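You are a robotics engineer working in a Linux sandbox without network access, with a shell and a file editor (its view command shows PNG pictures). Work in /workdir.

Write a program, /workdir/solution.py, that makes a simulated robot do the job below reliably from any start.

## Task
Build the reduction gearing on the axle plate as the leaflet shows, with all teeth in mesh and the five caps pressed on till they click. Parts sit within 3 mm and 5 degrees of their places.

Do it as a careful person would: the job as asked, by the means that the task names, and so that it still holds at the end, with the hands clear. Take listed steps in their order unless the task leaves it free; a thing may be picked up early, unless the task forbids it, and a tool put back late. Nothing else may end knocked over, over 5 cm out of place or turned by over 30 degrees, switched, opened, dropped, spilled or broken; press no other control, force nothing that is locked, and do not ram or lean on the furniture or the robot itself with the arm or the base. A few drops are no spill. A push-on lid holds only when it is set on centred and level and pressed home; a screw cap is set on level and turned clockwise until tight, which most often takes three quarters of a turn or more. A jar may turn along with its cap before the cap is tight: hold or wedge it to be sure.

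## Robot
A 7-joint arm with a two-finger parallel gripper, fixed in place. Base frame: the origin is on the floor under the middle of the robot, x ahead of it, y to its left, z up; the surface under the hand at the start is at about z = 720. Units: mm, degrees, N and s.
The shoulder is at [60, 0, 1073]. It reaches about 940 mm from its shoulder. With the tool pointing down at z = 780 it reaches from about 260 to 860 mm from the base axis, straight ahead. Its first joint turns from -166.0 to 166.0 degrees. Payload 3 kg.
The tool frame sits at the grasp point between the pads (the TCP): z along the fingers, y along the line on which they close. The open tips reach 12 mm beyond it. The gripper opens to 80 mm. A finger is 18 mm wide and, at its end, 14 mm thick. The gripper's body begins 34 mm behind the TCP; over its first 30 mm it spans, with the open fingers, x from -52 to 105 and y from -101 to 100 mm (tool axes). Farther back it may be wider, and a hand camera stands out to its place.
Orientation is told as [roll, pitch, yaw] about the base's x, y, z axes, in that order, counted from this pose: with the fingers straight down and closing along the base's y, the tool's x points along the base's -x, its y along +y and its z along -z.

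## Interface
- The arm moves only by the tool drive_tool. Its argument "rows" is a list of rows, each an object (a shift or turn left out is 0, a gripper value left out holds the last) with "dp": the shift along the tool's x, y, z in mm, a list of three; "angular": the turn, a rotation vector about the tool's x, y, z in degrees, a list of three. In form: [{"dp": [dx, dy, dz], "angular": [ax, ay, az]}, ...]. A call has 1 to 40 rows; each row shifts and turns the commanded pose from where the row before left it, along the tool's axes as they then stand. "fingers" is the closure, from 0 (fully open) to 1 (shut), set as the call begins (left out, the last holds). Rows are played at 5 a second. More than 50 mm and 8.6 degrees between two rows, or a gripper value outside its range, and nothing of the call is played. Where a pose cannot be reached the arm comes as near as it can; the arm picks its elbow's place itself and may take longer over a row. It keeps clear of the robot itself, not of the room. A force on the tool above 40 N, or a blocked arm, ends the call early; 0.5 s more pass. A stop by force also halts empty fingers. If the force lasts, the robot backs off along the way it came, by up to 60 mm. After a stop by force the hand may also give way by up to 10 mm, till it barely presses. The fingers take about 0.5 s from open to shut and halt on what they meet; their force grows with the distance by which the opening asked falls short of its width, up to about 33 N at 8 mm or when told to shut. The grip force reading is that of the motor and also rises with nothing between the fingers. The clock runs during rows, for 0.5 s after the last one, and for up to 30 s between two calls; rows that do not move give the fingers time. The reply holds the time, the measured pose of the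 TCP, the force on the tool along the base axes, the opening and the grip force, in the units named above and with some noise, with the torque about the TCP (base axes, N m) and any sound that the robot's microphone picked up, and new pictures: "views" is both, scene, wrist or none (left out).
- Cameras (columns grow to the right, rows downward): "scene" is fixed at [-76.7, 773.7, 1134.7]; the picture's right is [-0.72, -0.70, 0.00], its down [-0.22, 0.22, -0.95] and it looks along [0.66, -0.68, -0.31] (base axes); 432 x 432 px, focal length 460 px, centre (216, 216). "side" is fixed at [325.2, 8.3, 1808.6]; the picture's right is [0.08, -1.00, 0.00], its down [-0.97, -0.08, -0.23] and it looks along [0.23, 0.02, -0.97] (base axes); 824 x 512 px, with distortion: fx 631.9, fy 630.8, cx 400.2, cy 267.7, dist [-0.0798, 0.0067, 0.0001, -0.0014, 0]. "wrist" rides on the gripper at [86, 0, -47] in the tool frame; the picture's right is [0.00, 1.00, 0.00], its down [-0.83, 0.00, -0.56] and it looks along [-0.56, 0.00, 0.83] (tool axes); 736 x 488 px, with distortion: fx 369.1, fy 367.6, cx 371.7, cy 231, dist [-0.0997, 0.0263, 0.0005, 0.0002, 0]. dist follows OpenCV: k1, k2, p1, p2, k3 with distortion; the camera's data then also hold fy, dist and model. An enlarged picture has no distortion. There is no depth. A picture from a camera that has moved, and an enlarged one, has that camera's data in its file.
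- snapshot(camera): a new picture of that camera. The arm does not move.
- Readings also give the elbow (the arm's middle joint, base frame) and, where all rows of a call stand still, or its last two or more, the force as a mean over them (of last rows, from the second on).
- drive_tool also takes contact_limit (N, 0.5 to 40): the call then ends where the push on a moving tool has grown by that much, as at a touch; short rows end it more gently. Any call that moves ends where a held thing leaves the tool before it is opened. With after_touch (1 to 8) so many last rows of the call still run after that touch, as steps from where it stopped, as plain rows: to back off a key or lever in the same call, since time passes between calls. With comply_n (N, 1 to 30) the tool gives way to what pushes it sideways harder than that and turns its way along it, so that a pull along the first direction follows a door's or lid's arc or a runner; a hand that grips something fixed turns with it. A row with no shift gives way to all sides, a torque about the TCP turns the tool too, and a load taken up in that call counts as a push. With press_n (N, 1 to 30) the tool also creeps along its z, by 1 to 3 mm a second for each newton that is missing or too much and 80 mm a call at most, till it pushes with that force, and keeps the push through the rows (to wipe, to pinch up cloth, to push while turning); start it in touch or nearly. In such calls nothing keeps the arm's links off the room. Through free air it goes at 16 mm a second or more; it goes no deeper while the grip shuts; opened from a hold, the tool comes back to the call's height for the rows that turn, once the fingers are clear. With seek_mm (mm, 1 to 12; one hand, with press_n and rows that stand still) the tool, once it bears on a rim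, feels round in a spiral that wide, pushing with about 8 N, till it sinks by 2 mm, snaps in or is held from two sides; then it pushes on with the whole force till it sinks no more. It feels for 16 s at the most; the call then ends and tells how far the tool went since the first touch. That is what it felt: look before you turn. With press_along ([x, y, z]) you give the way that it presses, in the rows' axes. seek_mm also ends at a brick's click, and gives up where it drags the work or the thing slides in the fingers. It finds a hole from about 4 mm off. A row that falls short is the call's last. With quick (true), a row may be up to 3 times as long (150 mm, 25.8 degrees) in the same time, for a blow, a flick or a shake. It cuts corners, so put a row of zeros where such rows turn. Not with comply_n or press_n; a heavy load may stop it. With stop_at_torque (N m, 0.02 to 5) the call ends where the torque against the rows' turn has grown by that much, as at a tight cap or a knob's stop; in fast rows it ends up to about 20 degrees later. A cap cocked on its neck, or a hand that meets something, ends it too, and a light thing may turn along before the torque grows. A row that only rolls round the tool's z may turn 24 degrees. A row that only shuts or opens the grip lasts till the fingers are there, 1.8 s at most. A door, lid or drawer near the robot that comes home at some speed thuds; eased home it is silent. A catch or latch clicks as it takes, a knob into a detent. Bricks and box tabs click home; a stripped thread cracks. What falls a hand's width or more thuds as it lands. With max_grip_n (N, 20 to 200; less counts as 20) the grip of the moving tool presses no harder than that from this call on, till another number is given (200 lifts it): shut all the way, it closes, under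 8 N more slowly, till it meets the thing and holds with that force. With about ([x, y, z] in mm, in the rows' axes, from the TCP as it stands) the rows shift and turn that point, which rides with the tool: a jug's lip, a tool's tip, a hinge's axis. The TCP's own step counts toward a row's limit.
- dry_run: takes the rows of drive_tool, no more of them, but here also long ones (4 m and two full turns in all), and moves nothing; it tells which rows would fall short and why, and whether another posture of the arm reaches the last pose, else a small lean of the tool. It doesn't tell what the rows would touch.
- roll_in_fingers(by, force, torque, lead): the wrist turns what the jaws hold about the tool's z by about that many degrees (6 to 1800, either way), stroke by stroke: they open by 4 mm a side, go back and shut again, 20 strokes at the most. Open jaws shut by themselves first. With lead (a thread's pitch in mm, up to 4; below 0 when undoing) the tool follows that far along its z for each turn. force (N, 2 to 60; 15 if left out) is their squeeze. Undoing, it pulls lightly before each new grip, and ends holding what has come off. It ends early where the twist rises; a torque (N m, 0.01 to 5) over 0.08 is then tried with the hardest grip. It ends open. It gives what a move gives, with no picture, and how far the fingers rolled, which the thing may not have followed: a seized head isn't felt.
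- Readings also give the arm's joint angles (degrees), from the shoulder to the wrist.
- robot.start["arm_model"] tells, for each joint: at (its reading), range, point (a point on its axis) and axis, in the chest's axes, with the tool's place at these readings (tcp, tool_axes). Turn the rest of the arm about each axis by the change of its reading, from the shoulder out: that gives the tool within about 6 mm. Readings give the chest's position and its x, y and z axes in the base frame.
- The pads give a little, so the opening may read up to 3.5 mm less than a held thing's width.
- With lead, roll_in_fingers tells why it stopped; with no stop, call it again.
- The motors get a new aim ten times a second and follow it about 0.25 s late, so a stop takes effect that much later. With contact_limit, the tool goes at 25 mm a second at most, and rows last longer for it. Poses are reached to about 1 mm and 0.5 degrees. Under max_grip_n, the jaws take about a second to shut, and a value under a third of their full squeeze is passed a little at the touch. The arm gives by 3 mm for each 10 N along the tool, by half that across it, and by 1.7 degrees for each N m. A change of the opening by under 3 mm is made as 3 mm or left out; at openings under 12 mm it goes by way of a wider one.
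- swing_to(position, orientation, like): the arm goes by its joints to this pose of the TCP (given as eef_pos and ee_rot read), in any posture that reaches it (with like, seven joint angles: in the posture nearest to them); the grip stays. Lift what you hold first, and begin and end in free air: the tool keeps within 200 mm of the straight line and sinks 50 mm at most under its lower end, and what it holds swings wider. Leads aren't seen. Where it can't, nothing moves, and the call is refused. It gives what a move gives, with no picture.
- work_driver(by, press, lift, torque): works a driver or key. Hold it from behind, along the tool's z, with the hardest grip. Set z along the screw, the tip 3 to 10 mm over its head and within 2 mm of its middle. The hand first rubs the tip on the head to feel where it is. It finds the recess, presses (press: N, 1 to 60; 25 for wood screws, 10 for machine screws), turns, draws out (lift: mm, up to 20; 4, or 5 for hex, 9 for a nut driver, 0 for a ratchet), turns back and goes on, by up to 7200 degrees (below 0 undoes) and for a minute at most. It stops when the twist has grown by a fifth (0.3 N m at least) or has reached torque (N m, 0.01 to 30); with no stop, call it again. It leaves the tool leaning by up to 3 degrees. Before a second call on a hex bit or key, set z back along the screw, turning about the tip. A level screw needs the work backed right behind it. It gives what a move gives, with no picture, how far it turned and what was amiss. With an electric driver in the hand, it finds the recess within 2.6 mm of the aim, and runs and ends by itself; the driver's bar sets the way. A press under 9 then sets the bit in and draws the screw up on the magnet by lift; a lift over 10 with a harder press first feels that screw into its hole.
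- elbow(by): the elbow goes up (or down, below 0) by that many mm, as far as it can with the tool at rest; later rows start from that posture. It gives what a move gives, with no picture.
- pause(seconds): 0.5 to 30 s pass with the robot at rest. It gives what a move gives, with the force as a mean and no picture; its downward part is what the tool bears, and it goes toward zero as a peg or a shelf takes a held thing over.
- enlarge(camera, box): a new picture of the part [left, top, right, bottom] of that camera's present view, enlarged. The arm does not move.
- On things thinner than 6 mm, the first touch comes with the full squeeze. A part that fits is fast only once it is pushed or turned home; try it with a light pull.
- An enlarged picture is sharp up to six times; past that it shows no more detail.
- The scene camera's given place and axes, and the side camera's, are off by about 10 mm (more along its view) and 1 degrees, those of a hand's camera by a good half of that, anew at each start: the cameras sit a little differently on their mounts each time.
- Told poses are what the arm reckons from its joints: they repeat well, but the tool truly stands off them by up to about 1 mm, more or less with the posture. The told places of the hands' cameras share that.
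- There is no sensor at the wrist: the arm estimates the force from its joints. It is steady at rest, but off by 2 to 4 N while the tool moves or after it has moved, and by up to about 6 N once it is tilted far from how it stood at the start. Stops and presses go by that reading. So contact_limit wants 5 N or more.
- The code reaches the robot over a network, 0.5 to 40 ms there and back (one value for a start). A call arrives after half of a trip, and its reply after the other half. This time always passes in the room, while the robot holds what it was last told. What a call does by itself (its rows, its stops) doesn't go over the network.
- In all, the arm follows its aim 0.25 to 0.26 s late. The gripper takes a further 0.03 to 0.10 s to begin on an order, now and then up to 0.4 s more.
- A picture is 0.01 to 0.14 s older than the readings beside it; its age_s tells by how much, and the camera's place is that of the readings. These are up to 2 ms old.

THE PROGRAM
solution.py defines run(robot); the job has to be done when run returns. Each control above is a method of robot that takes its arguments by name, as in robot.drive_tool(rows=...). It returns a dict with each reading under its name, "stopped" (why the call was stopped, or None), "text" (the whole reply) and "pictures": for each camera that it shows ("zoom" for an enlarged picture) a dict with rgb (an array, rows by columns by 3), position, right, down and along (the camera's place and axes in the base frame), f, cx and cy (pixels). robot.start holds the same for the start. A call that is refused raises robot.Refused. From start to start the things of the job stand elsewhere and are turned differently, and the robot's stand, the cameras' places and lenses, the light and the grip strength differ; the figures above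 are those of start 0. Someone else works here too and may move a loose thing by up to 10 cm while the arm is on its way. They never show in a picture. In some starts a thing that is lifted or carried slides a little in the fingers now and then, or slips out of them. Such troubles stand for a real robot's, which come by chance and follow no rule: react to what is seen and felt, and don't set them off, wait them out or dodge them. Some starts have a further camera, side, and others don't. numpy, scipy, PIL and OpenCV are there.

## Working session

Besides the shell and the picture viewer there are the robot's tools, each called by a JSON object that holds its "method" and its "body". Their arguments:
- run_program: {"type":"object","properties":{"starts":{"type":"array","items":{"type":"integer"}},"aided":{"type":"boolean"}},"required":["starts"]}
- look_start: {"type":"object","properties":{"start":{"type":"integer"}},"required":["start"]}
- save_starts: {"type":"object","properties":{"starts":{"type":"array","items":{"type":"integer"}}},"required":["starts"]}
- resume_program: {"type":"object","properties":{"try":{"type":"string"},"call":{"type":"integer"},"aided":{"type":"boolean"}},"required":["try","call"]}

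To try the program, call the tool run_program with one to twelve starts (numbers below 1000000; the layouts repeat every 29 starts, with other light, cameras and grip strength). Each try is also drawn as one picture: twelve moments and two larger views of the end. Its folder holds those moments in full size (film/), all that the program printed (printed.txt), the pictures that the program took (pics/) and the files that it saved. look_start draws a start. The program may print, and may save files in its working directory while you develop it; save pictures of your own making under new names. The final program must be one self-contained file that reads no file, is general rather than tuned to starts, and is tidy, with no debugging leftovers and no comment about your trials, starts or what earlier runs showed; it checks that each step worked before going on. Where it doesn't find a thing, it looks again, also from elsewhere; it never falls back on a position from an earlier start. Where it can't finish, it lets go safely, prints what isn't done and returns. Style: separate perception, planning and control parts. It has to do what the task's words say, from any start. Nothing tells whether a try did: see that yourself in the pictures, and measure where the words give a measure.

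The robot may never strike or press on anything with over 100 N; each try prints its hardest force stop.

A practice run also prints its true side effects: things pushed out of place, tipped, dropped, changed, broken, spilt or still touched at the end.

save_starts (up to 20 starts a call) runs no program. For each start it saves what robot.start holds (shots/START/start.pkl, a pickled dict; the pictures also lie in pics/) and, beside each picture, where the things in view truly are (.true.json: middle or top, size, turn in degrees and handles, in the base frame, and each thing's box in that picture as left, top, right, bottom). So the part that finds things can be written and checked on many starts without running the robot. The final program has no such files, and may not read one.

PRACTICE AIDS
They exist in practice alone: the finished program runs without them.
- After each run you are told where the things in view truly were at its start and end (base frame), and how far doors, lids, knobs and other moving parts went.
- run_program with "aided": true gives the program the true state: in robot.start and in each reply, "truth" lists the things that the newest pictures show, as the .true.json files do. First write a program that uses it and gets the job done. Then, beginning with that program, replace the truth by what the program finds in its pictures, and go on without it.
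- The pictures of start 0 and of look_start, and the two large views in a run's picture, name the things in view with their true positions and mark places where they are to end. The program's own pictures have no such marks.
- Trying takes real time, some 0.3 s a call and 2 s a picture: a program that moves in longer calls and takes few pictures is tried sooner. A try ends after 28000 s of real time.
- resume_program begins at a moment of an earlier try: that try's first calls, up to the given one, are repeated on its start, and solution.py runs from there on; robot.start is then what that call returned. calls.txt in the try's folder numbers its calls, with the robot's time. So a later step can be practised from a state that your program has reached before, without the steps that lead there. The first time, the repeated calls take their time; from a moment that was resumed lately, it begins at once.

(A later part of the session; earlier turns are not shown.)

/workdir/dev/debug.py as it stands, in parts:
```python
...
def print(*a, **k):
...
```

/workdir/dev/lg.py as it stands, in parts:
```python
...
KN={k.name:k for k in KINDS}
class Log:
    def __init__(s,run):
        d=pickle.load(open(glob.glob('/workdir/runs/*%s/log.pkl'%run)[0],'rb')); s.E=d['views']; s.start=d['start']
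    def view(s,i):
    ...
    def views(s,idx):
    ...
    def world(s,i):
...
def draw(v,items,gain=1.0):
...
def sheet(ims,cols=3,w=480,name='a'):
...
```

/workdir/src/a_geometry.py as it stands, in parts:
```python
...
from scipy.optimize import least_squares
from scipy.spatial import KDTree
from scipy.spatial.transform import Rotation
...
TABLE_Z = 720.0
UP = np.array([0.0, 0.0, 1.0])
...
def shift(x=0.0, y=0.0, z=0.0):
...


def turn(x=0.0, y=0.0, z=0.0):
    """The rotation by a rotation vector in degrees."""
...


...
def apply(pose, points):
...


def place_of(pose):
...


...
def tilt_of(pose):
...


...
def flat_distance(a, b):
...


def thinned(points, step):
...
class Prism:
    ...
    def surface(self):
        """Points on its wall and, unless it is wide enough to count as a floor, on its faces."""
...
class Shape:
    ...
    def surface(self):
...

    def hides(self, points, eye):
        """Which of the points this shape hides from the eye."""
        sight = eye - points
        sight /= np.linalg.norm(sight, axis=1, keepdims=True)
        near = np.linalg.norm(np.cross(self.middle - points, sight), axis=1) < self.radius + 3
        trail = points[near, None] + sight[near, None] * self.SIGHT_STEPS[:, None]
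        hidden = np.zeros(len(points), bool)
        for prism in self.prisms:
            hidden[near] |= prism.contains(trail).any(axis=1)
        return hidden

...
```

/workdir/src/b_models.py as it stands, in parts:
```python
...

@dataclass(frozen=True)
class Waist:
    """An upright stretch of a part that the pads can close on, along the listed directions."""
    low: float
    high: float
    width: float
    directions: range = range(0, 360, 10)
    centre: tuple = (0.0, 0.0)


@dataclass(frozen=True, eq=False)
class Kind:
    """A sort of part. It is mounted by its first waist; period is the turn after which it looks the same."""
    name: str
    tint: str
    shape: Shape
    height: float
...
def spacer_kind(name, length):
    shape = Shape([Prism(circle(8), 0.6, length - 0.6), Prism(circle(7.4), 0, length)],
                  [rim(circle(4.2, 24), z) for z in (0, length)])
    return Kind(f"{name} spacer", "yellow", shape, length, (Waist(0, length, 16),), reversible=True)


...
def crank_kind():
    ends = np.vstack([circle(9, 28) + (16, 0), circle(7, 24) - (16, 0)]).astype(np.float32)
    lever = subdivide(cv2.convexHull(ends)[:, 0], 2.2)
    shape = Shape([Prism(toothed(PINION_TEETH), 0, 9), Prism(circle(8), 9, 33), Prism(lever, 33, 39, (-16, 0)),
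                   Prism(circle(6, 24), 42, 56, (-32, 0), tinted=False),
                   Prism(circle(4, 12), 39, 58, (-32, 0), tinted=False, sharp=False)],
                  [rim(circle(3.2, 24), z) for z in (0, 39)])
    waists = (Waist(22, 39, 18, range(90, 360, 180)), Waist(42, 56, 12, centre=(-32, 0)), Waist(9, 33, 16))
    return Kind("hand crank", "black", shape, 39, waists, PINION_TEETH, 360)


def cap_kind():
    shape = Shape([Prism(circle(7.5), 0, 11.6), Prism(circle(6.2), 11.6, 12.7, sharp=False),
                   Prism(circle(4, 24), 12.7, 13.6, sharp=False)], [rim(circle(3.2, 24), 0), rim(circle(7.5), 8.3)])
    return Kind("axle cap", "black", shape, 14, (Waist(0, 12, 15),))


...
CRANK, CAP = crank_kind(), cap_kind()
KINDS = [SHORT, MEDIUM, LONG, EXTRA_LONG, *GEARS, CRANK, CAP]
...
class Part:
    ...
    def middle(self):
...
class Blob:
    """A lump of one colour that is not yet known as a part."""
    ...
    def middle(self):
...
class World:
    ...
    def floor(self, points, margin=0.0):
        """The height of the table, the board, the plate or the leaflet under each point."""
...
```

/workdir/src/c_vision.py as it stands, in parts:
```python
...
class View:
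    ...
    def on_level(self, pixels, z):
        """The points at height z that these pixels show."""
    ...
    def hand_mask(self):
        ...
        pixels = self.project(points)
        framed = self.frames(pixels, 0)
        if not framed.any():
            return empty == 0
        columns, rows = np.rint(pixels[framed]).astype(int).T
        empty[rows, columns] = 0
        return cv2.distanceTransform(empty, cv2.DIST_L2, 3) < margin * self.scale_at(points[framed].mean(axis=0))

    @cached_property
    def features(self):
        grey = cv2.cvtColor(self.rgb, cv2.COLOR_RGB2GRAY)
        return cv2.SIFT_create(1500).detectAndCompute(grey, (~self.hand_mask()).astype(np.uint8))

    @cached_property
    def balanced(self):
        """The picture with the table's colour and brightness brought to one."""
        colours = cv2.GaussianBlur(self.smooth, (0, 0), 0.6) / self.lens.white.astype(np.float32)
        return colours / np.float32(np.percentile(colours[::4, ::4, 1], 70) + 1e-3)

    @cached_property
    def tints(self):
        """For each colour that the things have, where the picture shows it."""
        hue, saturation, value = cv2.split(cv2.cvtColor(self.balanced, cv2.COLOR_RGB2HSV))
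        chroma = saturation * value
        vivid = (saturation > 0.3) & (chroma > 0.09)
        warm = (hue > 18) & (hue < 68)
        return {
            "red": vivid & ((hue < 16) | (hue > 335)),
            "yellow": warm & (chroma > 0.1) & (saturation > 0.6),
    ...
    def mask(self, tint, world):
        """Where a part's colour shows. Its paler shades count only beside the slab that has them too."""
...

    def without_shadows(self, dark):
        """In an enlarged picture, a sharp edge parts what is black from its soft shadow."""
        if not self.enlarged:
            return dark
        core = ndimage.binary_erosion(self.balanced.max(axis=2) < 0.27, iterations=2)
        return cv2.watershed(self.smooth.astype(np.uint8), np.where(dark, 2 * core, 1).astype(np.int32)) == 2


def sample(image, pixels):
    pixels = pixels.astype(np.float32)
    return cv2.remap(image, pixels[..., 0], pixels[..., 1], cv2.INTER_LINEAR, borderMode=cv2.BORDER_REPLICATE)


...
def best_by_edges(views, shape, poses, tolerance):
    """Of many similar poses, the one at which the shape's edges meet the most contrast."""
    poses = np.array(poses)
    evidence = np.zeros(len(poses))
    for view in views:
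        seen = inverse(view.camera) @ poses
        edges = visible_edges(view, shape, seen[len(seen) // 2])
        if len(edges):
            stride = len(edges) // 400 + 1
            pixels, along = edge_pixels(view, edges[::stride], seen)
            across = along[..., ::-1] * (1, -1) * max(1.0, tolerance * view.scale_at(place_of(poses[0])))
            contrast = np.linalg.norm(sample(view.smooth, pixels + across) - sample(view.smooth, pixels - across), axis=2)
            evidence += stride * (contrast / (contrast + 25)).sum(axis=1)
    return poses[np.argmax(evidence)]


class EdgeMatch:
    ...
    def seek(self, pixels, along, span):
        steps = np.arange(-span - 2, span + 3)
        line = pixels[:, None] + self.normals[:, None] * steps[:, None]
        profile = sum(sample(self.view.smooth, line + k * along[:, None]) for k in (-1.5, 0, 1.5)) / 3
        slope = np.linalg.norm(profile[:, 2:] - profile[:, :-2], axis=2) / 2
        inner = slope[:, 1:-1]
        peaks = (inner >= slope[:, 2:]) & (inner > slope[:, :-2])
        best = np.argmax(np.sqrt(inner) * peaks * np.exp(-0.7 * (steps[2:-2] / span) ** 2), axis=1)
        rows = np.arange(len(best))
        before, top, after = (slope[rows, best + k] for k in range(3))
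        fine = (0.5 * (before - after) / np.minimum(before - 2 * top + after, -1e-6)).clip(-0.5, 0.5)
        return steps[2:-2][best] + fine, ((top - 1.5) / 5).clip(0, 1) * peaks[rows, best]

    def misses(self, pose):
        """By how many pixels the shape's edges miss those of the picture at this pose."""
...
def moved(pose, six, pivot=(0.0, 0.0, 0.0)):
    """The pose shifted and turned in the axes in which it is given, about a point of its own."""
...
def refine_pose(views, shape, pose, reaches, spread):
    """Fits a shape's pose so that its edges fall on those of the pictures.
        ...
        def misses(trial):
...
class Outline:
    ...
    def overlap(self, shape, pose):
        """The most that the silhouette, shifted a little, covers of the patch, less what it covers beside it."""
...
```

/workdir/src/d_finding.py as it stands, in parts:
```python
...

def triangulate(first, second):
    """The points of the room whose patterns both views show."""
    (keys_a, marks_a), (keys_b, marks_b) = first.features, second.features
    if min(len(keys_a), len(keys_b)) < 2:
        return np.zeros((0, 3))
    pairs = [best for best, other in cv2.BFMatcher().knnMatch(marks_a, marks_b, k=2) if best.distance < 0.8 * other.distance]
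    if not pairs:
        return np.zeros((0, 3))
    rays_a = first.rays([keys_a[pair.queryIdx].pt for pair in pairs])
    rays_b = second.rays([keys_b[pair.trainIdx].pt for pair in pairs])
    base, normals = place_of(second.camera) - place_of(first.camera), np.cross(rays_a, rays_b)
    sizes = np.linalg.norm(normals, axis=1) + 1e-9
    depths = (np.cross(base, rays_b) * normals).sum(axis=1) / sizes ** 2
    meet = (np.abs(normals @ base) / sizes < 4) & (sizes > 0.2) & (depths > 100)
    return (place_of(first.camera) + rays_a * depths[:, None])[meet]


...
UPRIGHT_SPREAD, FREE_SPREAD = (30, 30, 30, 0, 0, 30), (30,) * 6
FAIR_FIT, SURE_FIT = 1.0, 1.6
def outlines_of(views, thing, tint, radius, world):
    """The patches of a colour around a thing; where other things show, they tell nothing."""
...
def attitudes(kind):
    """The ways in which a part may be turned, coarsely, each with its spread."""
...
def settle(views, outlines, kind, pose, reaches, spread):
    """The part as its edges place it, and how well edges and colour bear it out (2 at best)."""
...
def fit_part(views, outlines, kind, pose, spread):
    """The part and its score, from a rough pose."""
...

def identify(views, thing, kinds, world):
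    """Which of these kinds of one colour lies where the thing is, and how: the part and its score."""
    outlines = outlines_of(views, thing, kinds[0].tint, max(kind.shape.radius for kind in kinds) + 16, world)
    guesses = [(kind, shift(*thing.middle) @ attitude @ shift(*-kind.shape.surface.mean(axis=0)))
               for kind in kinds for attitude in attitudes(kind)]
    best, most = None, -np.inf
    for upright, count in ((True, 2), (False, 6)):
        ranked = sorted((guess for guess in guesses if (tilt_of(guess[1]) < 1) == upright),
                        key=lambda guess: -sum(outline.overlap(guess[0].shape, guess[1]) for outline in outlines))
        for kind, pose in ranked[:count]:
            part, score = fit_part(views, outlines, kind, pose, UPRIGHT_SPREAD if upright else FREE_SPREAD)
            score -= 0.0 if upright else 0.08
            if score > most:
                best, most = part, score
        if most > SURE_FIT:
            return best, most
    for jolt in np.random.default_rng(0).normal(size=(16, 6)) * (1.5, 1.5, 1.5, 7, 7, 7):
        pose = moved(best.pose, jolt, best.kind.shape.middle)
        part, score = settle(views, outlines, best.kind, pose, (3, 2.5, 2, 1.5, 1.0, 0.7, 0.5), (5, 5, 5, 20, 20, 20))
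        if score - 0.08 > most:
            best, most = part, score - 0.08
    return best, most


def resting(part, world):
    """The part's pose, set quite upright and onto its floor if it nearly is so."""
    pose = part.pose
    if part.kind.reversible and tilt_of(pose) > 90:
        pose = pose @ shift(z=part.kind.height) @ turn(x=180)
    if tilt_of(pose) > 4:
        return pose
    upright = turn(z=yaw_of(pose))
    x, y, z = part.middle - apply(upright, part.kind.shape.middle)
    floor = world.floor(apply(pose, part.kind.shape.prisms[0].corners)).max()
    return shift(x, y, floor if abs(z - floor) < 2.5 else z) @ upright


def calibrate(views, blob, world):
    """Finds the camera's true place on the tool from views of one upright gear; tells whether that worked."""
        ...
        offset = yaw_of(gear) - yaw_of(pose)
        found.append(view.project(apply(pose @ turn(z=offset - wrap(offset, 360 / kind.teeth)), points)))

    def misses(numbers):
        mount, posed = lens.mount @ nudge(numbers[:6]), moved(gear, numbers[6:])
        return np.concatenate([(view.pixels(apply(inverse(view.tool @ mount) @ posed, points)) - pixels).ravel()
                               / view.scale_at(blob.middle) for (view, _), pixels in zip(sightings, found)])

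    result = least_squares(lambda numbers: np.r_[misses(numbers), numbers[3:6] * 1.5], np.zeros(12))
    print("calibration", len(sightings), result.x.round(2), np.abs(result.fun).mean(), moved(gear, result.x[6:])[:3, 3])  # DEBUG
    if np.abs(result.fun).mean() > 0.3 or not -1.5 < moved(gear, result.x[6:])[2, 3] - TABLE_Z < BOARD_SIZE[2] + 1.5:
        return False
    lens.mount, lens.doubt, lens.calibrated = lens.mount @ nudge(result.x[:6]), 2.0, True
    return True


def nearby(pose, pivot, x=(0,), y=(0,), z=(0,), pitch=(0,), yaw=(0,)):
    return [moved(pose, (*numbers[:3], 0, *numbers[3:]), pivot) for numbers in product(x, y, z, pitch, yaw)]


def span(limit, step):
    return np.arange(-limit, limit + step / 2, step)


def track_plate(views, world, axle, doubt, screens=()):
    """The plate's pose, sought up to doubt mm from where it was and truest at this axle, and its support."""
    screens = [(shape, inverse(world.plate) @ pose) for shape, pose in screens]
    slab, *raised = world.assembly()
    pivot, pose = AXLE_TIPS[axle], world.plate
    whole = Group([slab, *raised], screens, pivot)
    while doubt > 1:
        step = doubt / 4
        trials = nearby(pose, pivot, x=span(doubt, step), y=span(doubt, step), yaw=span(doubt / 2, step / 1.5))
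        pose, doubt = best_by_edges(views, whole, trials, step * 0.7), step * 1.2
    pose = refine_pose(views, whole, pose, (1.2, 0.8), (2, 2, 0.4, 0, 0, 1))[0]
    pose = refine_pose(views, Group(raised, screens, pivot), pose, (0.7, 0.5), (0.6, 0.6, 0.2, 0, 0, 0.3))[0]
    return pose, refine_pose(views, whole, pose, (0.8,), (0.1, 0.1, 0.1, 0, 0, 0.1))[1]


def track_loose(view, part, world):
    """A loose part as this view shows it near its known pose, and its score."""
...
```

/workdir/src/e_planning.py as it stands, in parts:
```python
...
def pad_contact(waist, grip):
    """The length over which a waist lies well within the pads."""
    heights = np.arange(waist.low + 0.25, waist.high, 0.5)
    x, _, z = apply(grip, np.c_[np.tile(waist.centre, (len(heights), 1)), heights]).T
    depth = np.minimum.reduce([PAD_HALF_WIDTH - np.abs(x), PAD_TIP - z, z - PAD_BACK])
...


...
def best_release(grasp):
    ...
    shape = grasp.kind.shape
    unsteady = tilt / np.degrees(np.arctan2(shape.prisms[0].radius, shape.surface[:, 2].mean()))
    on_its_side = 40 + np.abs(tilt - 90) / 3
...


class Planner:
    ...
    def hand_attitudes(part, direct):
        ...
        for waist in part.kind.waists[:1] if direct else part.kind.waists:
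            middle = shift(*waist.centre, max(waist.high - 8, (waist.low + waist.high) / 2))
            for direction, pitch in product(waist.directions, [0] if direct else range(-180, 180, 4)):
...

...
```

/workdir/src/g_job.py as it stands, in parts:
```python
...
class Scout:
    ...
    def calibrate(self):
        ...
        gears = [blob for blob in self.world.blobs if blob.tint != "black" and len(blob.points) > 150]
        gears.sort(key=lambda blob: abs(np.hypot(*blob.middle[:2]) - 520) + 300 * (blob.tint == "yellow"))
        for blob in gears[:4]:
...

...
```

```bash
cd /workdir && sed -n '115,200p' runs/018_start6/out.txt | grep -v "plate\|0\.[0-3][0-9]*$" | cut -c1-150; cat > /tmp/a.py <<'E'
import sys; sys.path.insert(0,'/workdir/dev')
from lg import *
L=Log('018_start6'); ims=[]
for i in (112,113,114): ims.append(draw(L.view(i),[],1.6))
for i in (112,113,114):
    v=L.view(i); ims.append(np.dstack([v.mask('black',L.world(i))*255,v.tints['dusky']*120,v.hand_mask()*200]).astype(np.uint8))
sheet(ims,3,560)
E
python /tmp/a.py
```

```text
STEP hand crank 0
#112 #113 #114 inspect black 3117 [723. 309. 740.] 3 ('hand crank', array([728.3, 314.5, 735.2]), 735.3, 110) 0.52
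The hand crank for axle 1: none is seen; looking again.
STEP hand crank 0
#148 #149 #150 inspect black 2752 [721. 311. 740.] 3 ('hand crank', array([728. , 318.4, 738. ]), 738.4, 107) 0.5
The hand crank for axle 1: none is seen; looking again.
STEP hand crank 0
#172 #173 #174 inspect black 2612 [722. 313. 738.] 3 ('hand crank', array([729.8, 322.5, 730.9]), 735.3, 99) 1.28
  grasp False 4.7 30 [-51.1 -32.    9.3] 88 12.4
#187   pregrasp [ 0.26 -0.07 -0.  ] 0.3 1.31
The hand crank for axle 1: the fingers don't get round it; looking again.
STEP hand crank 0
#203 #204 #205 inspect black 3145 [723. 309. 741.] 3 ('hand crank', array([727.4, 315.6, 737.3]), 737.8, 110) 0.54
The hand crank for axle 1: none is seen; looking again.
STEP hand crank 0
#233 #234 #235 inspect black 2724 [721. 312. 740.] 3 ('hand crank', array([728.7, 318.3, 735.6]), 737.0, 107) 0.55
The hand crank for axle 1: none is seen; looking again.
STEP hand crank 0
#257 #258 #259 inspect black 2619 [722. 313. 738.] 3 ('hand crank', array([730. , 322.6, 731.2]), 735.6, 99) 1.22
  grasp False 7.8 30 [-51.1 -32.    9.1] 88 12.3
#269   pregrasp [-0.23 -0.09 -0.  ] 0.4 1.28
The hand crank for axle 1: the fingers don't get round it; looking again.
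STEP hand crank 0
#285 #286 #287 inspect black 3141 [722. 309. 740.] 3 ('hand crank', array([728.9, 318.9, 736. ]), 737.8, 107) 0.51
The hand crank for axle 1: none is seen; looking again.
STEP hand crank 0
#312 #313 #314 inspect black 2759 [721. 312. 740.] 3 ('hand crank', array([728.4, 317.9, 736.2]), 737.6, 108) 0.52
The hand crank for axle 1: none is seen; looking again.
Not done: the hand crank on axle 1.
Not done: the axle cap on axle 1.
Not done: the axle cap on axle 2.
Not done: the axle cap on axle 3.
Not done: the axle cap on axle 4.
Not done: the axle cap on axle 5.
END left 6 views 321 real 2160 cpu 362
```

View /workdir/pics/a.png

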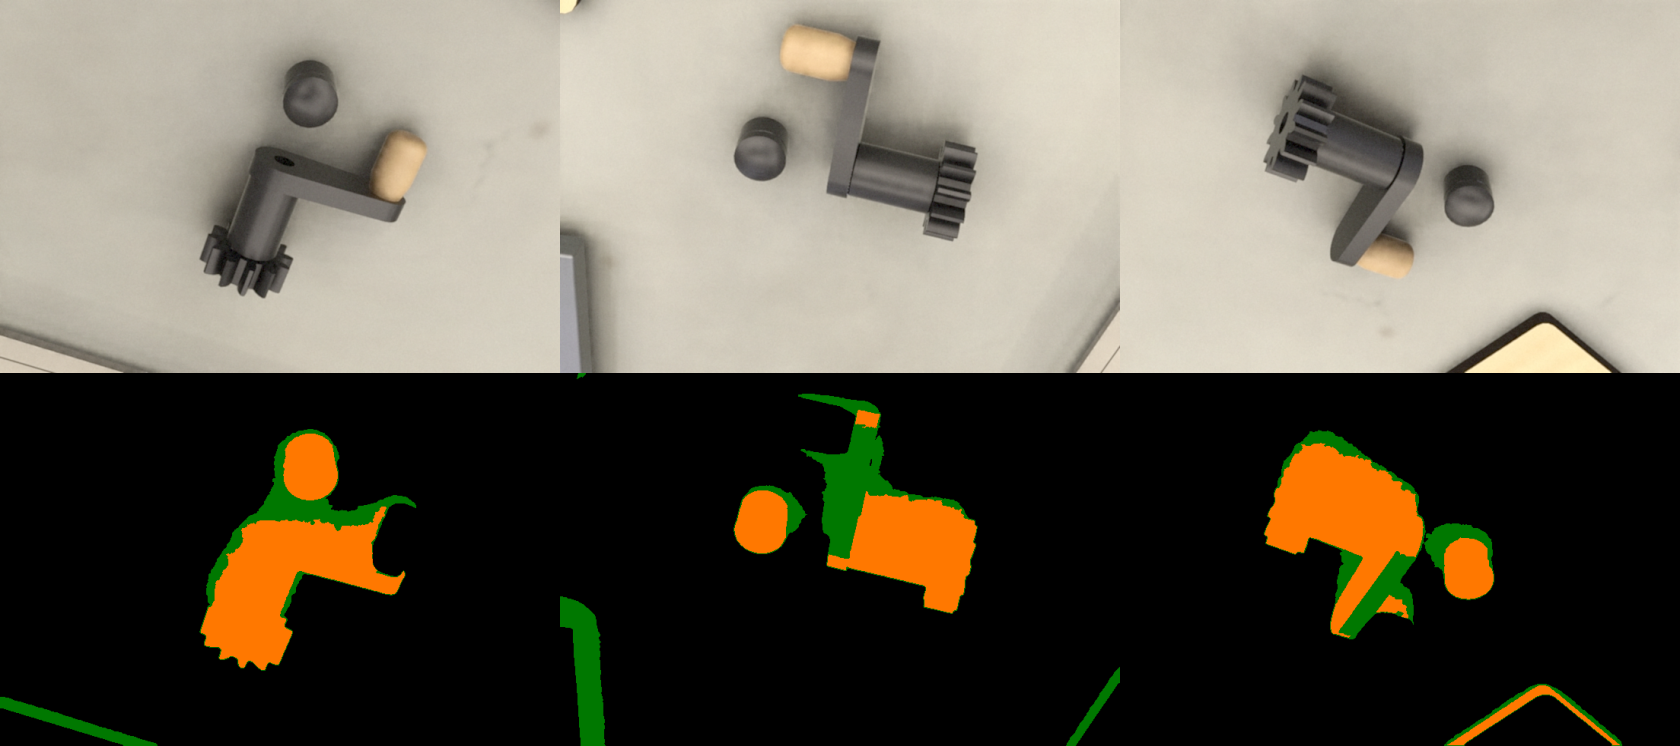

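```bash
cd /workdir && cat > dev/ed.py <<'E'
def sub(p,a,b):
    p='/workdir/'+p; s=open(p).read(); assert s.count(a)>=1,(p,a); open(p,'w').write(s.replace(a,b))
def between(p,a,z,b):
    """replace from the start of a up to (not including) z"""
    p='/workdir/'+p; s=open(p).read(); assert s.count(a)==1,(p,a,s.count(a)); i=s.index(a); j=s.index(z,i+len(a)) if z else len(s); open(p,'w').write(s[:i]+b+s[j:])
A,B,C,D,P,F,G=['src/'+n for n in ('a_geometry.py','b_models.py','c_vision.py','d_finding.py','e_planning.py','f_control.py','g_job.py')]
E
cat > /tmp/e.py <<'E'
import sys; sys.path.insert(0,'/workdir/dev')
from ed import *
between(D,"    result = least_squares(lambda numbers","    lens.mount, lens.doubt","""    def strains(numbers):
        sunk = moved(gear, numbers[6:])[2, 3] - world.floor(place_of(gear))
        return np.r_[misses(numbers), 1.5 * numbers[3:6], 10 * sunk]

    result = least_squares(strains, np.zeros(12))
    print("calibration", len(sightings), result.x.round(2), np.abs(result.fun).mean(), moved(gear, result.x[6:])[:3, 3])  # DEBUG
    if np.abs(result.fun).mean() > 0.3:
        return False
""")
sub(G,"""abs(np.hypot(*blob.middle[:2]) - 520) + 300 * (blob.tint == "yellow"))""","""abs(np.hypot(*blob.middle[:2]) - 650) + 300 * (blob.tint == "yellow")
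                   + 100 * (self.world.floor(blob.middle, 30) - TABLE_Z))""")
E
python /tmp/e.py; cat > /tmp/a.py <<'E'
import sys; sys.path.insert(0,'/workdir/dev')
from lg import *
for r in sys.argv[1:]:
    L=Log(r); I=[i for i,e in enumerate(L.E) if e['tag']=='calibrate']; V=L.views(I); w=L.world(I[0])
    c=V[0].on_level(V[0].size/2,727)[0]; b=min([b for b in w.blobs if b.tint!='black'],key=lambda b:flat_distance(b.middle,c))
    print(r,calibrate(V,Blob(b.tint,np.r_[b.middle[:2],727][None]),w)); lens=V[0].lens
    out=[]
    for i,e in enumerate(L.E):
        if e['tag']=='pick' and len(out)<7:
            v=L.view(i); v.lens=lens; w=L.world(i)
            t=min([t for t in e['truth'] if t['name'] in KN],key=lambda t:flat_distance(t['centre'],e['tool'][:3,3]))
            p=min(w.loose,key=lambda p:flat_distance(p.middle,t['centre']))
            if t['tilt'] or p.kind is CRANK: continue
            p.pose[:3,3]=*t['centre'][:2],t['foot_top_z'][0]
            q,s=track_loose(v,p,w); pose,s2=refine_pose([v],p.kind.shape,q.pose,(.8,.5,.4),(3,3,3,0,0,2))
            out.append('%s dz %.1f'%((v.tool[:3,:3].T@(q.middle-p.middle))[:2].round(1),pose[2,3]-p.pose[2,3]))
    print(out)
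E
export OMP_NUM_THREADS=1; (python /tmp/a.py 018_start3 018_start5 018_start7 018_start11 > /tmp/o1 & python /tmp/a.py 018_start0 018_start4 018_start6 018_start13 >/tmp/o2; wait; cat /tmp/o1 /tmp/o2)
```

```text
calibration 7 [ -1.19   0.36  14.31  -0.37  -0.46  -0.51   0.61  -9.57 -10.81  -0.02  -0.03   0.37] 0.10206201717785426 [492.76978414 146.00538123 720.00193366]
018_start3 True
['[0.2 0.3] dz 0.7', '[-0.3  0.5] dz 0.8', '[-0.5  0.5] dz 0.4', '[-0.3  0.3] dz 0.4', '[-0.5  0.7] dz 0.5', '[0.  0.3] dz 0.4', '[-0.2  0.4] dz 0.4']
calibration 7 [ -3.15   2.83  13.91  -0.68  -0.35  -0.12   1.46 -12.47  -8.54   0.    -0.04   0.02] 0.10051121293326867 [439.34937028 183.93375476 720.00612907]
018_start5 True
['[0.2 0.3] dz 0.5', '[-0.2  0.8] dz 0.5', '[-0.3  1. ] dz 0.6', '[0.3 0.7] dz 0.4', '[0.1 0.8] dz 0.5', '[0.  0.6] dz 0.0']
calibration 7 [ 3.15 -0.29 -7.39 -0.39 -0.72 -1.19  0.73  3.47  6.92 -0.08 -0.05  0.95] 0.19908344832464211 [485.13168898 -48.61547686 720.00351612]
018_start7 True
['[0.  0.8] dz 1.0', '[-0.3  1.3] dz 0.7', '[-0.2  1.3] dz 0.6', '[-0.3  1.3] dz 0.7', '[0.3 0.5] dz 0.8', '[0.1 0.7] dz 0.9', '[0.5 0.4] dz 0.7']
calibration 7 [ 0.53 -0.66 -0.95 -0.4   0.32 -0.31  1.6   0.31  1.7  -0.01 -0.01  0.4 ] 0.07844135646634362 [470.3037241   -6.45214686 720.00338909]
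018_start11 True
['[-0.  -0.4] dz 0.8', '[-0.5 -0.2] dz 1.0', '[0.  0.1] dz 0.6', '[-0.3  0.2] dz 0.5', '[-0.1  0.5] dz 0.5', '[-0.8  0.1] dz 0.6', '[-0.1 -0.2] dz 0.1']
calibration 9 [-1.47 -2.2  -1.79  0.04 -0.08 -0.02 -1.1   3.65 -0.06 -0.03  0.   -0.04] 0.19672541877122682 [ 654.3511086  -162.23307156  719.98935959]
018_start0 True
['[0.7 0.1] dz 0.8', '[ 0.9 -0.6] dz 0.5', '[ 0.1 -0.2] dz 0.7', '[ 0.3 -0.5] dz 0.5', '[-0.2 -0. ] dz 0.5', '[ 0.1 -0.6] dz 0.5', '[ 0.7 -0.1] dz 0.2']
calibration 7 [ 3.19  0.58 -2.68  0.    0.19 -0.39  4.02  0.42  2.58  0.02  0.03  0.38] 0.09009278361567351 [433.62967851 -42.9507568  720.00020406]
018_start4 True
['[-0.  -0.1] dz 0.4', '[-0.2 -0.1] dz 0.5', '[ 1.5 -0.2] dz -0.4', '[-0.1  0. ] dz 0.4', '[ 0.3 -0.7] dz 0.2', '[ 0.8 -0.1] dz 0.0', '[0.9 0.2] dz -0.3']
calibration 9 [ 1.81  1.3   5.19  0.18 -0.57  0.04 -1.36 -3.44 -4.29 -0.04  0.01 -0.25] 0.10599680380635108 [ 674.76248774 -249.60240185  720.04308712]
018_start6 True
['[-0.  -0.1] dz 0.4', '[-0.4  0.7] dz 0.7', '[0.8 0.7] dz 0.6', '[0.2 0.3] dz 0.4', '[ 0.5 -0.4] dz 0.3', '[-0.5  0.6] dz 0.0', '[-0.8  0.9] dz 0.2']
calibration 9 [  1.71  -0.56 -10.55   0.09   0.24  -0.17   5.15   6.03   9.45   0.05   0.1    0.25] 0.1784066140704209 [ 741.71209665 -267.57867571  719.94574541]
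018_start13 True
['[ 0.6 -0.5] dz 0.4', '[-0.3  0.6] dz -0.1', '[ 0.1 -1.6] dz -0.1', '[ 0.1 -0.8] dz 0.1', '[-0.6 -1.1] dz 0.0', '[ 0.4 -1.3] dz -0.5', '[ 0.3 -0.9] dz -0.3']
```

```bash
cd /workdir && grep -A9 "STEP hand crank" runs/018_start0/out.txt | cut -c1-120; grep -A22 "STEP hand crank" runs/018_start11/out.txt | cut -c1-150 | head -22; grep -h "press " runs/018_start13/out.txt | cut -c1-60
cat > /tmp/e.py <<'E'
import sys; sys.path.insert(0,'/workdir/dev')
from ed import *
sub(A,"from scipy.spatial import KDTree","from scipy.spatial import ConvexHull, KDTree")
sub(A,'''    def hides(self, points, eye):''','''    @cached_property
    def centre_of_mass(self):
        volumes = [cv2.contourArea(prism.outline.astype(np.float32)) * (prism.high - prism.low) for prism in self.prisms]
        return np.average([prism.corners.mean(axis=0) for prism in self.prisms], axis=0, weights=volumes)

    @cached_property
    def rests(self):
        """The directions that can point down while it rests on a level floor."""
        faces = ConvexHull(np.vstack([prism.corners for prism in self.prisms]) - self.centre_of_mass).equations
        feet = -faces[:, :3] * faces[:, 3:]
        return thinned(faces[(feet @ faces[:, :3].T + faces[:, 3]).max(axis=1) < 1e-3, :3], 0.05)

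    def hides(self, points, eye):''')
between(B,"class Waist:","@dataclass(frozen=True, eq=False)",'''class Waist:
    """A stretch along the z axis of a frame in a part, on which the pads can close along the listed directions."""
    low: float
    high: float
    width: float
    directions: range = range(0, 360, 10)
    frame: np.ndarray = field(default_factory=shift)


def faces(radius, length):
    """The waist that a cylinder offers between its two ends."""
    return Waist(2 - radius, radius - 2, length, range(90, 360, 180), shift(z=length / 2) @ turn(x=90))


''')
sub(B,"@dataclass(frozen=True)\nclass Waist","@dataclass(frozen=True, eq=False)\nclass Waist")
sub(B,"(Waist(0, length, 16),)","(Waist(0, length, 16), faces(8, length))")
sub(B,"(Waist(0, 12, 15),)","(Waist(0, 12, 15), faces(7.5, 14))")
sub(B,"centre=(-32, 0)), Waist","frame=shift(-32)), Waist")
sub(P,"apply(grip, np.c_[np.tile(waist.centre, (len(heights), 1)), heights]).T","apply(grip @ waist.frame, np.outer(heights, UP)).T")
sub(P,"middle = shift(*waist.centre, max(","middle = waist.frame @ shift(z=max(")
sub(P,"shape.surface[:, 2].mean()","shape.centre_of_mass[2]")
sub(D,"shift(*-kind.shape.surface.mean(axis=0))","shift(*-kind.shape.centre_of_mass)")
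between(D,"def identify(views","def resting(",'''def laid(kind, pose, world):
    """The pose in which a part that is turned about like this comes to rest on the floor."""
    downs = kind.shape.rests @ pose[:3, :3].T
    tipping = Rotation.align_vectors([-UP], [downs[np.argmin(downs[:, 2])]])[0]
    pose = moved(pose, (0, 0, 0, *tipping.as_rotvec(degrees=True)), kind.shape.centre_of_mass)
    points = apply(pose, kind.shape.surface)
    return shift(z=world.floor(points.mean(axis=0)) - points[:, 2].min()) @ pose


def candidates(views, thing, kinds, world):
    """Parts that may be where the thing is, with their scores: the likeliest and cheapest to find first."""
    outlines = outlines_of(views, thing, kinds[0].tint, max(kind.shape.radius for kind in kinds) + 16, world)
    guesses = [Part(kind, shift(*thing.middle) @ attitude @ shift(*-kind.shape.centre_of_mass))
               for kind in kinds for attitude in attitudes(kind)]
    found = []

    def entered(part, score):
        found.append((part, score - 0.08 * (tilt_of(part.pose) > 4)))
        return found[-1]

    def by_edges(kind, pose, reaches):
        return entered(*settle(views, outlines, kind, pose, (*reaches, 1.5, 1.0, 0.7, 0.5), (5, 5, 5, 20, 20, 20)))

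    def leaders(count):
        return [part for part, _ in sorted(found, key=lambda entry: -entry[1])[:count]]

    for upright, count in ((True, 2), (False, 6)):
        ranked = sorted((guess for guess in guesses if (tilt_of(guess.pose) < 1) == upright),
                        key=lambda guess: -sum(outline.overlap(guess.kind.shape, guess.pose) for outline in outlines))
        for guess in ranked[:count]:
            yield entered(*fit_part(views, outlines, guess.kind, guess.pose, UPRIGHT_SPREAD if upright else FREE_SPREAD))
    for part in leaders(4):
        shape = part.kind.shape
        trials = nearby(laid(part.kind, part.pose, world), shape.middle, x=span(12, 2), y=span(12, 2), yaw=span(25, 5))
        yield by_edges(part.kind, best_by_edges(views, shape, trials, 1.2), (2,))
    for jolt in np.random.default_rng(0).normal(size=(12, 6)) * (1.5, 1.5, 1.5, 7, 7, 7):
        part, = leaders(1)
        yield by_edges(part.kind, moved(part.pose, jolt, part.kind.shape.middle), (3, 2.5, 2))


def identify(views, thing, kinds, world):
    """Which of these kinds of one colour lies where the thing is, and how: the part and its score."""
    best, most = None, -np.inf
    for part, score in candidates(views, thing, kinds, world):
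        if score > most:
            best, most = part, score
        if most > SURE_FIT:
            break
    return best, most


''')
between(D,"def nearby(","def track_plate","")
sub(D,"def triangulate(",'''def span(limit, step):
    return np.arange(-limit, limit + step / 2, step)


def nearby(pose, pivot, x=(0,), y=(0,), z=(0,), yaw=(0,)):
    return [moved(pose, (*numbers[:3], 0, 0, numbers[3]), pivot) for numbers in product(x, y, z, yaw)]


def triangulate(''')
E
python /tmp/e.py; cat > dev/idt.py <<'E'
import sys; sys.path.insert(0,'/workdir/dev')
from lg import *
def groups(L):
    """the inspections of a log: view numbers and the point looked at"""
    import re
    for l in open(L.dir+'/out.txt'):
        m=re.match(r'((?:#\d+ )+)inspect (\w+) (\d+) \[(.*?)\]',l)
        if m: yield [int(x[1:]) for x in m[1].split()],m[2],int(m[3]),np.array(m[4].split(),float),l.strip()
def redo(L,idx,tint,n,mid,kinds=None):
    V=L.views(idx); w=L.world(idx[0])
    b=[b for b in w.blobs if len(b.points)==n and b.tint==tint]; b=b[0] if b else Blob(tint,mid[None])
    T=[t for t in V[0].e['truth'] if t['name'] in KN and KN[t['name']].tint==tint and np.linalg.norm(t['centre']-mid)<35]
    if not T: return None
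    t=min(T,key=lambda t:np.linalg.norm(t['centre']-mid)); t0=time.time()
    p,s=identify(V,b,kinds or [KN[t['name']]],w)
    print(idx,t['name'],t['centre'],t['tilt'],'->',p.middle.round(1),round(tilt_of(p.pose)),round(s,2),'%.0fs'%(time.time()-t0)); return V,p,s,w,b
if __name__=='__main__':
    L=Log(sys.argv[1]); ims=[]
    for idx,tint,n,mid,l in groups(L):
        if str(idx[0]) in sys.argv[2:]:
            r=redo(L,idx,tint,n,mid)
            if r: ims+=[draw(v,[(r[1].kind.shape,r[1].pose)],1.5) for v in r[0]]
    sheet(ims[:9],3,500)
E
sed -i "s|d=pickle.load(open(glob.glob('/workdir/runs/\*%s/log.pkl'%run)\[0\],'rb'))|s.dir=glob.glob('/workdir/runs/*%s'%run)[0]; d=pickle.load(open(s.dir+'/log.pkl','rb'))|" dev/lg.py
OMP_NUM_THREADS=1 python dev/idt.py 018_start6 112 148 203 233; cd src; python -c "
from g_job import *
import scipy; print(scipy.__version__)
for k in KINDS: print(k.name,k.shape.centre_of_mass.round(1),np.unique(np.degrees(np.arccos(-k.shape.rests[:,2])).round(),return_counts=True))"
```

```text
STEP hand crank 0
  grasp True 2.9 36 [ 0.   0.  33.8] 0 15.3
#94   pregrasp [-0.35  0.21 -0.  ] 0.0 1.7
  grip 17.2 [-0.21 -0.14  0.15]
#95   held [ 0.11  0.01 -0.11] [ 0.1 -0.   0.3] 0.67 17.2
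#96   plate [ 0.55 -0.57 -0.05] 720.0 -191.44 0.56
  down [ 0.5 -0.   1.1] [-1.3 -2.4  1.5] 17.2
#97   plate [ 0.34 -0.74 -0.03] 719.9 -191.82 0.66
  seated [-0.01  0.15  0.08] -2.7 0.69
STEP axle cap 0
STEP hand crank 0
  grasp False 9.2 30 [-53.5  32.   -1.1] 100 9.3
#119   pregrasp [-0.19 -0.18  0.  ] 0.1 1.14
  grip 10.7 [-0.32 -0.04  0.47]
  set down [452. 393. 777.] [  3.4 -88.   56.7] 12 0.0
   at [-0.   0.7  0.4]
#120 #121 inspect black 1540 [432. 385. 748.] 2 ('hand crank', array([434.2, 385.7, 751.5]), 723.5, 0) 1.55
STEP hand crank 0
  grasp True 3.1 36 [ 0.   0.  33.8] 0 15.2
#122   pregrasp [-0.11 -0.19 -0.  ] 0.1 1.58
  grip 17.1 [0.01 0.62 0.16]
#123   held [ 0.31  0.14 -0.49] [-0.2  0.3  0.3] 0.69 17.1
#124   plate [-0.04 -0.68 -0.22] 723.1 7.9 0.49
  down [0.1 0.4 1.8] [ 0.9 -0.2  1.3] 17.1
#125   plate [ 0.2   0.48 -0.47] 722.7 7.34 0.54
  seated [-0.02 -0.19  0.27] 2.4 0.65
STEP axle cap 0
  grasp True 3.4 33 [0.  0.  9.7] 0 11.9
#126   pregrasp [ 0.56  0.08 -0.  ] 0.0 1.83
  grip 13.9 [-0.26  0.42 -0.5 ]
The axle cap for axle 1: the hand has no room at the axle; looking again.
STEP axle cap 0
  press 1.8 1.8 [-1.1 -0.4  1.3] ['thud', 'snap']
  press 2.1 0.7 [-5.5  0.7 19.2] ['thud', 'snap', 'snap']
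  press 2.1 0.8 [-5.7  0.1 18.4] ['thud', 'snap', 'snap', 's
  press 2.0 0.8 [-4.8  2.2 19.9] ['thud', 'snap', 'snap', 's
  press 2.3 0.8 [-5.8  0.6 17.9] ['thud', 'snap', 'snap', 's
[112, 113, 114] hand crank [729.0, 322.0, 730.0] 99 -> [729.9 322.6 731.1] 99 1.16 5s
[148, 149, 150] hand crank [729.0, 322.0, 730.0] 99 -> [730.  322.7 730.9] 99 1.23 5s
[203, 204, 205] hand crank [729.0, 322.0, 730.0] 99 -> [729.1 310.  743.2] 99 0.91 5s
[233, 234, 235] hand crank [729.0, 322.0, 730.0] 99 -> [730.  322.6 730.9] 99 1.25 5s
1.16.1
short spacer [-0.  0.  5.] (array([  0.,  90., 180.]), array([ 1, 48,  1]))
medium spacer [-0.  0.  9.] (array([  0.,  90., 180.]), array([ 1, 48,  1]))
long spacer [-0.  0. 13.] (array([  0.,  90., 180.]), array([ 1, 48,  1]))
extra long spacer [-0.  0. 17.] (array([  0.,  90., 180.]), array([ 1, 48,  1]))
red gear [-0.  -0.   5.6] (array([  0.,  90., 180.]), array([ 1, 40,  1]))
yellow gear [-0.   0.   5.3] (array([  0.,  90., 180.]), array([ 1, 44,  1]))
green gear [-0. -0.  5.] (array([  0.,  90., 180.]), array([ 1, 48,  1]))
blue gear [-0.   0.   4.8] (array([  0.,  90., 180.]), array([ 1, 52,  1]))
hand crank [-9.3 -0.  25.6] (array([  0.,  53.,  54.,  99., 152., 153.]), array([1, 1, 2, 3, 2, 2]))
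axle cap [-0.  -0.   6.3] (array([  0.,  90., 180.]), array([ 1, 48,  1]))
```

```bash
cd /workdir && grep -A12 "STEP hand crank" runs/018_start13/out.txt | cut -c1-120 | tail -12; grep -A12 "STEP axle cap 0" runs/018_start13/out.txt | cut -c1-120; cat > /tmp/a.py <<'E'
import sys; sys.path.insert(0,'/workdir/dev')
from lg import *
ims=[]
for r,i in (('018_start6',203),('018_start6',204),('018_start11',119),('018_start7',32)):
    v=Log(r).view(i); b=cv2.GaussianBlur(v.balanced,(0,0),2); q=np.log((b[...,2]+.02)/(b[...,0]+.02))
    lg=np.log(cv2.GaussianBlur(v.balanced.mean(2),(0,0),.7)+.08); g=np.hypot(cv2.Sobel(lg,-1,1,0),cv2.Sobel(lg,-1,0,1))/8
    ims+=[v.rgb,np.dstack([(128+q*500).clip(0,255)]*3).astype(np.uint8),np.dstack([(g*3000).clip(0,255)]*3).astype(np.uint8)]
sheet(ims,3,450)
E
python /tmp/a.py
```

```text
  grasp True 2.6 36 [ 0.   0.  33.8] 0 15.3
#148   pregrasp [-0.11 -0.61 -0.  ] 0.2 1.48
  grip 17.1 [ 0.04 -0.13  0.25]
#149   held [-0.07 -0.34  0.34] [-0.2 -0.2  0.7] 0.63 17.1
#150   plate [-0.06  0.21  0.34] 719.2 8.18 0.6
  down [-0.5 -0.1  1.6] [-2.7 -0.3  2.1] 17.1
#151   plate [-0.26  0.21  0.04] 719.3 7.96 0.64
  seated [-0.03 -0.13 -0.1 ] 0.9 0.71
STEP axle cap 0
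  grasp True 4.2 33 [ 0.  0. 13.] 0 9.5
#152   pregrasp [-0.14 -0.24 -0.  ] 0.0 1.85
  grip 14.3 [ 0.09 -0.12 -0.7 ]
STEP axle cap 0
  grasp True 4.2 33 [ 0.  0. 13.] 0 9.5
#152   pregrasp [-0.14 -0.24 -0.  ] 0.0 1.85
  grip 14.3 [ 0.09 -0.12 -0.7 ]
#153   held [-0.09 -0.22  0.08] [-0.   0.1  0. ] 0.68 14.3
#154   plate [-0.15 -0.34  0.02] 719.3 8.01 0.74
  down [ 0.2 -0.1  3.1] [-1.3  0.9  2.1] 14.3
#155   plate [0.06 0.02 0.1 ] 719.4 8.0 0.72
  seated [-0.01 -0.02  2.18] -0.0 0.46
  press 1.8 1.8 [-1.1 -0.4  1.3] ['thud', 'snap']
STEP axle cap 1
  grasp True 4.2 33 [ 0.  0. 13.] 0 9.5
#156   pregrasp [-0.29  0.1  -0.  ] 0.0 1.85
```

View /workdir/pics/a.png

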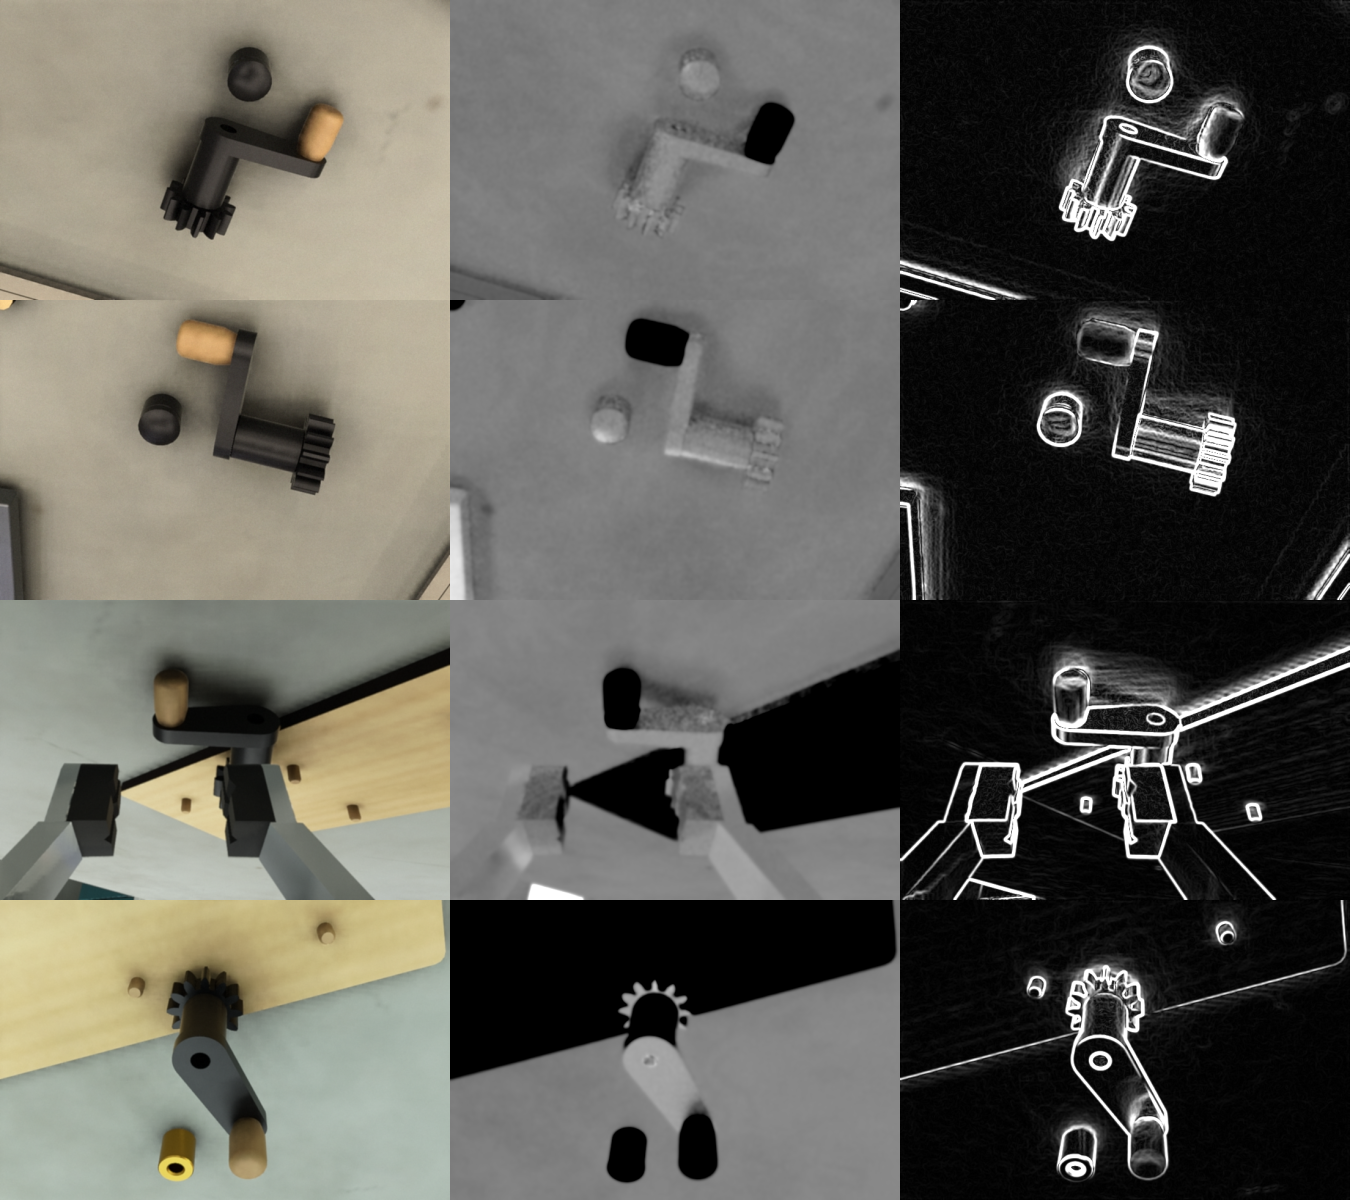

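```bash
cd /workdir && cat > /tmp/e.py <<'E'
import sys; sys.path.insert(0,'/workdir/dev')
from ed import *
sub(C,'''    @cached_property
    def balanced(self):''','''    @cached_property
    def relief(self):
        """The picture with its dark shades spread, so that edges show in them as well."""
        return 20 * np.sqrt(self.smooth + 4)

    @cached_property
    def balanced(self):''')
sub(C,"sample(view.smooth,","sample(view.relief,")
sub(C,"sample(self.view.smooth,","sample(self.view.relief,")
between(C,"    def without_shadows(","def sample(",'''    def without_shadows(self, dark):
        """In an enlarged picture, a sharp edge parts what is black, or bluish where lit, from its soft shadow."""
        if not self.enlarged:
            return dark
        red, green, blue = cv2.split(cv2.GaussianBlur(self.balanced, (0, 0), 2))
        core = ndimage.binary_erosion((green < 0.16) | (dark & (blue + 0.02 > 1.07 * (red + 0.02))), iterations=2)
        return cv2.watershed((0.75 * self.relief).astype(np.uint8), np.where(dark, 2 * core, 1).astype(np.int32)) == 2


''')
sub(D,"x=span(12, 2), y=span(12, 2), yaw=span(25, 5))","x=span(18, 2), y=span(18, 2), yaw=span(25, 5))")
E
python /tmp/e.py; export OMP_NUM_THREADS=1; python dev/idt.py 018_start6 112 148 203 233 285; cat > /tmp/a.py <<'E'
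import sys; sys.path.insert(0,'/workdir/dev')
from idt import *
ims=[]
for r in ('018_start6','018_start11','018_start7','018_start13','018_start3','017_start8','018_start5','018_start4','018_start0'):
    L=Log(r); k=0; print(r)
    for idx,tint,n,mid,l in groups(L):
        if tint=='black' and float(l.split()[-1])>1 and k<2:
            print('  was',l.split()[-1],end=' '); R=redo(L,idx,tint,n,mid); k+=1
            v=R[0][0]; im=draw(v,[],1.5); m=v.mask('black',R[3]); im[m^ndimage.binary_erosion(m,iterations=2)]=255,0,0; ims.append(im)
sheet(ims,6,300)
E
python /tmp/a.py
```

```text
[112, 113, 114] hand crank [729.0, 322.0, 730.0] 99 -> [729.9 322.6 731.1] 99 1.28 6s
[148, 149, 150] hand crank [729.0, 322.0, 730.0] 99 -> [730.  322.7 730.9] 99 1.31 6s
[203, 204, 205] hand crank [729.0, 322.0, 730.0] 99 -> [730.  322.5 731. ] 99 1.29 6s
[233, 234, 235] hand crank [729.0, 322.0, 730.0] 99 -> [729.9 322.7 730.9] 99 1.35 6s
[285, 286, 287] hand crank [729.0, 322.0, 730.0] 99 -> [729.2 310.1 743.4] 99 0.96 6s
018_start6
  was 1.64 [30, 31] hand crank [754.0, 340.0, 749.0] 0 -> [753.9 341.  748.7] 0 1.73 0s
  was 1.79 [43, 44] axle cap [699.0, 306.0, 727.0] 0 -> [699.  307.2 726.8] 0 1.82 0s
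018_start11
  was 1.26 [28, 29, 30] hand crank [692.0, 457.0, 733.0] 110 -> [691.8 458.  736.6] 110 1.29 6s
  was 1.78 [41, 42] axle cap [740.0, -57.0, 727.0] 0 -> [740.4 -57.5 729.3] 0 1.8 0s
018_start7
  was 1.01 [31, 32, 33] hand crank [625.0, 398.0, 755.0] 0 -> [625.5 398.1 757.5] 0 1.05 6s
  was 1.42 [44, 45] axle cap [716.0, -168.0, 727.0] 0 -> [ 716.8 -168.2  729.4] 2 1.52 2s
018_start13
  was 1.52 [24, 25] hand crank [845.0, 296.0, 749.0] 0 -> [845.5 295.5 747.1] 0 1.24 4s
  was 1.77 [40, 41] axle cap [854.0, -24.0, 727.0] 0 -> [853.8 -24.7 724.9] 0 1.75 0s
018_start3
  was 1.62 [33, 34] hand crank [811.0, 461.0, 749.0] 0 -> [810.4 461.9 749.7] 0 1.7 0s
  was 1.83 [43, 44] axle cap [726.0, 204.0, 727.0] 0 -> [725.9 205.1 728.3] 0 1.84 0s
017_start8
  was 1.58 [37, 38] hand crank [725.0, 91.0, 749.0] 0 -> [724.8  91.6 747. ] 0 1.53 4s
  was 1.87 [54, 55] axle cap [748.0, 42.0, 727.0] 0 -> [747.3  43.2 724.9] 0 1.88 0s
018_start5
  was 1.59 [30, 31] hand crank [436.0, 59.0, 749.0] 0 -> [435.7  59.3 752.6] 0 1.68 0s
  was 1.82 [38, 39] axle cap [784.0, -215.0, 727.0] 0 -> [ 784.1 -214.   730.7] 0 1.83 0s
018_start4
  was 1.66 [39, 40] axle cap [749.0, 132.0, 727.0] 0 -> [748.5 131.9 726.2] 0 1.72 0s
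  was 1.46 [41, 42] axle cap [697.0, -115.0, 727.0] 0 -> [ 696.9 -115.1  725.8] 0 1.59 2s
018_start0
  was 1.66 [28, 29] hand crank [473.0, 458.0, 749.0] 0 -> [473.1 457.6 747.9] 0 1.72 0s
  was 1.73 [44, 45] axle cap [707.0, -128.0, 727.0] 0 -> [ 706.4 -128.5  726. ] 0 1.73 0s
```

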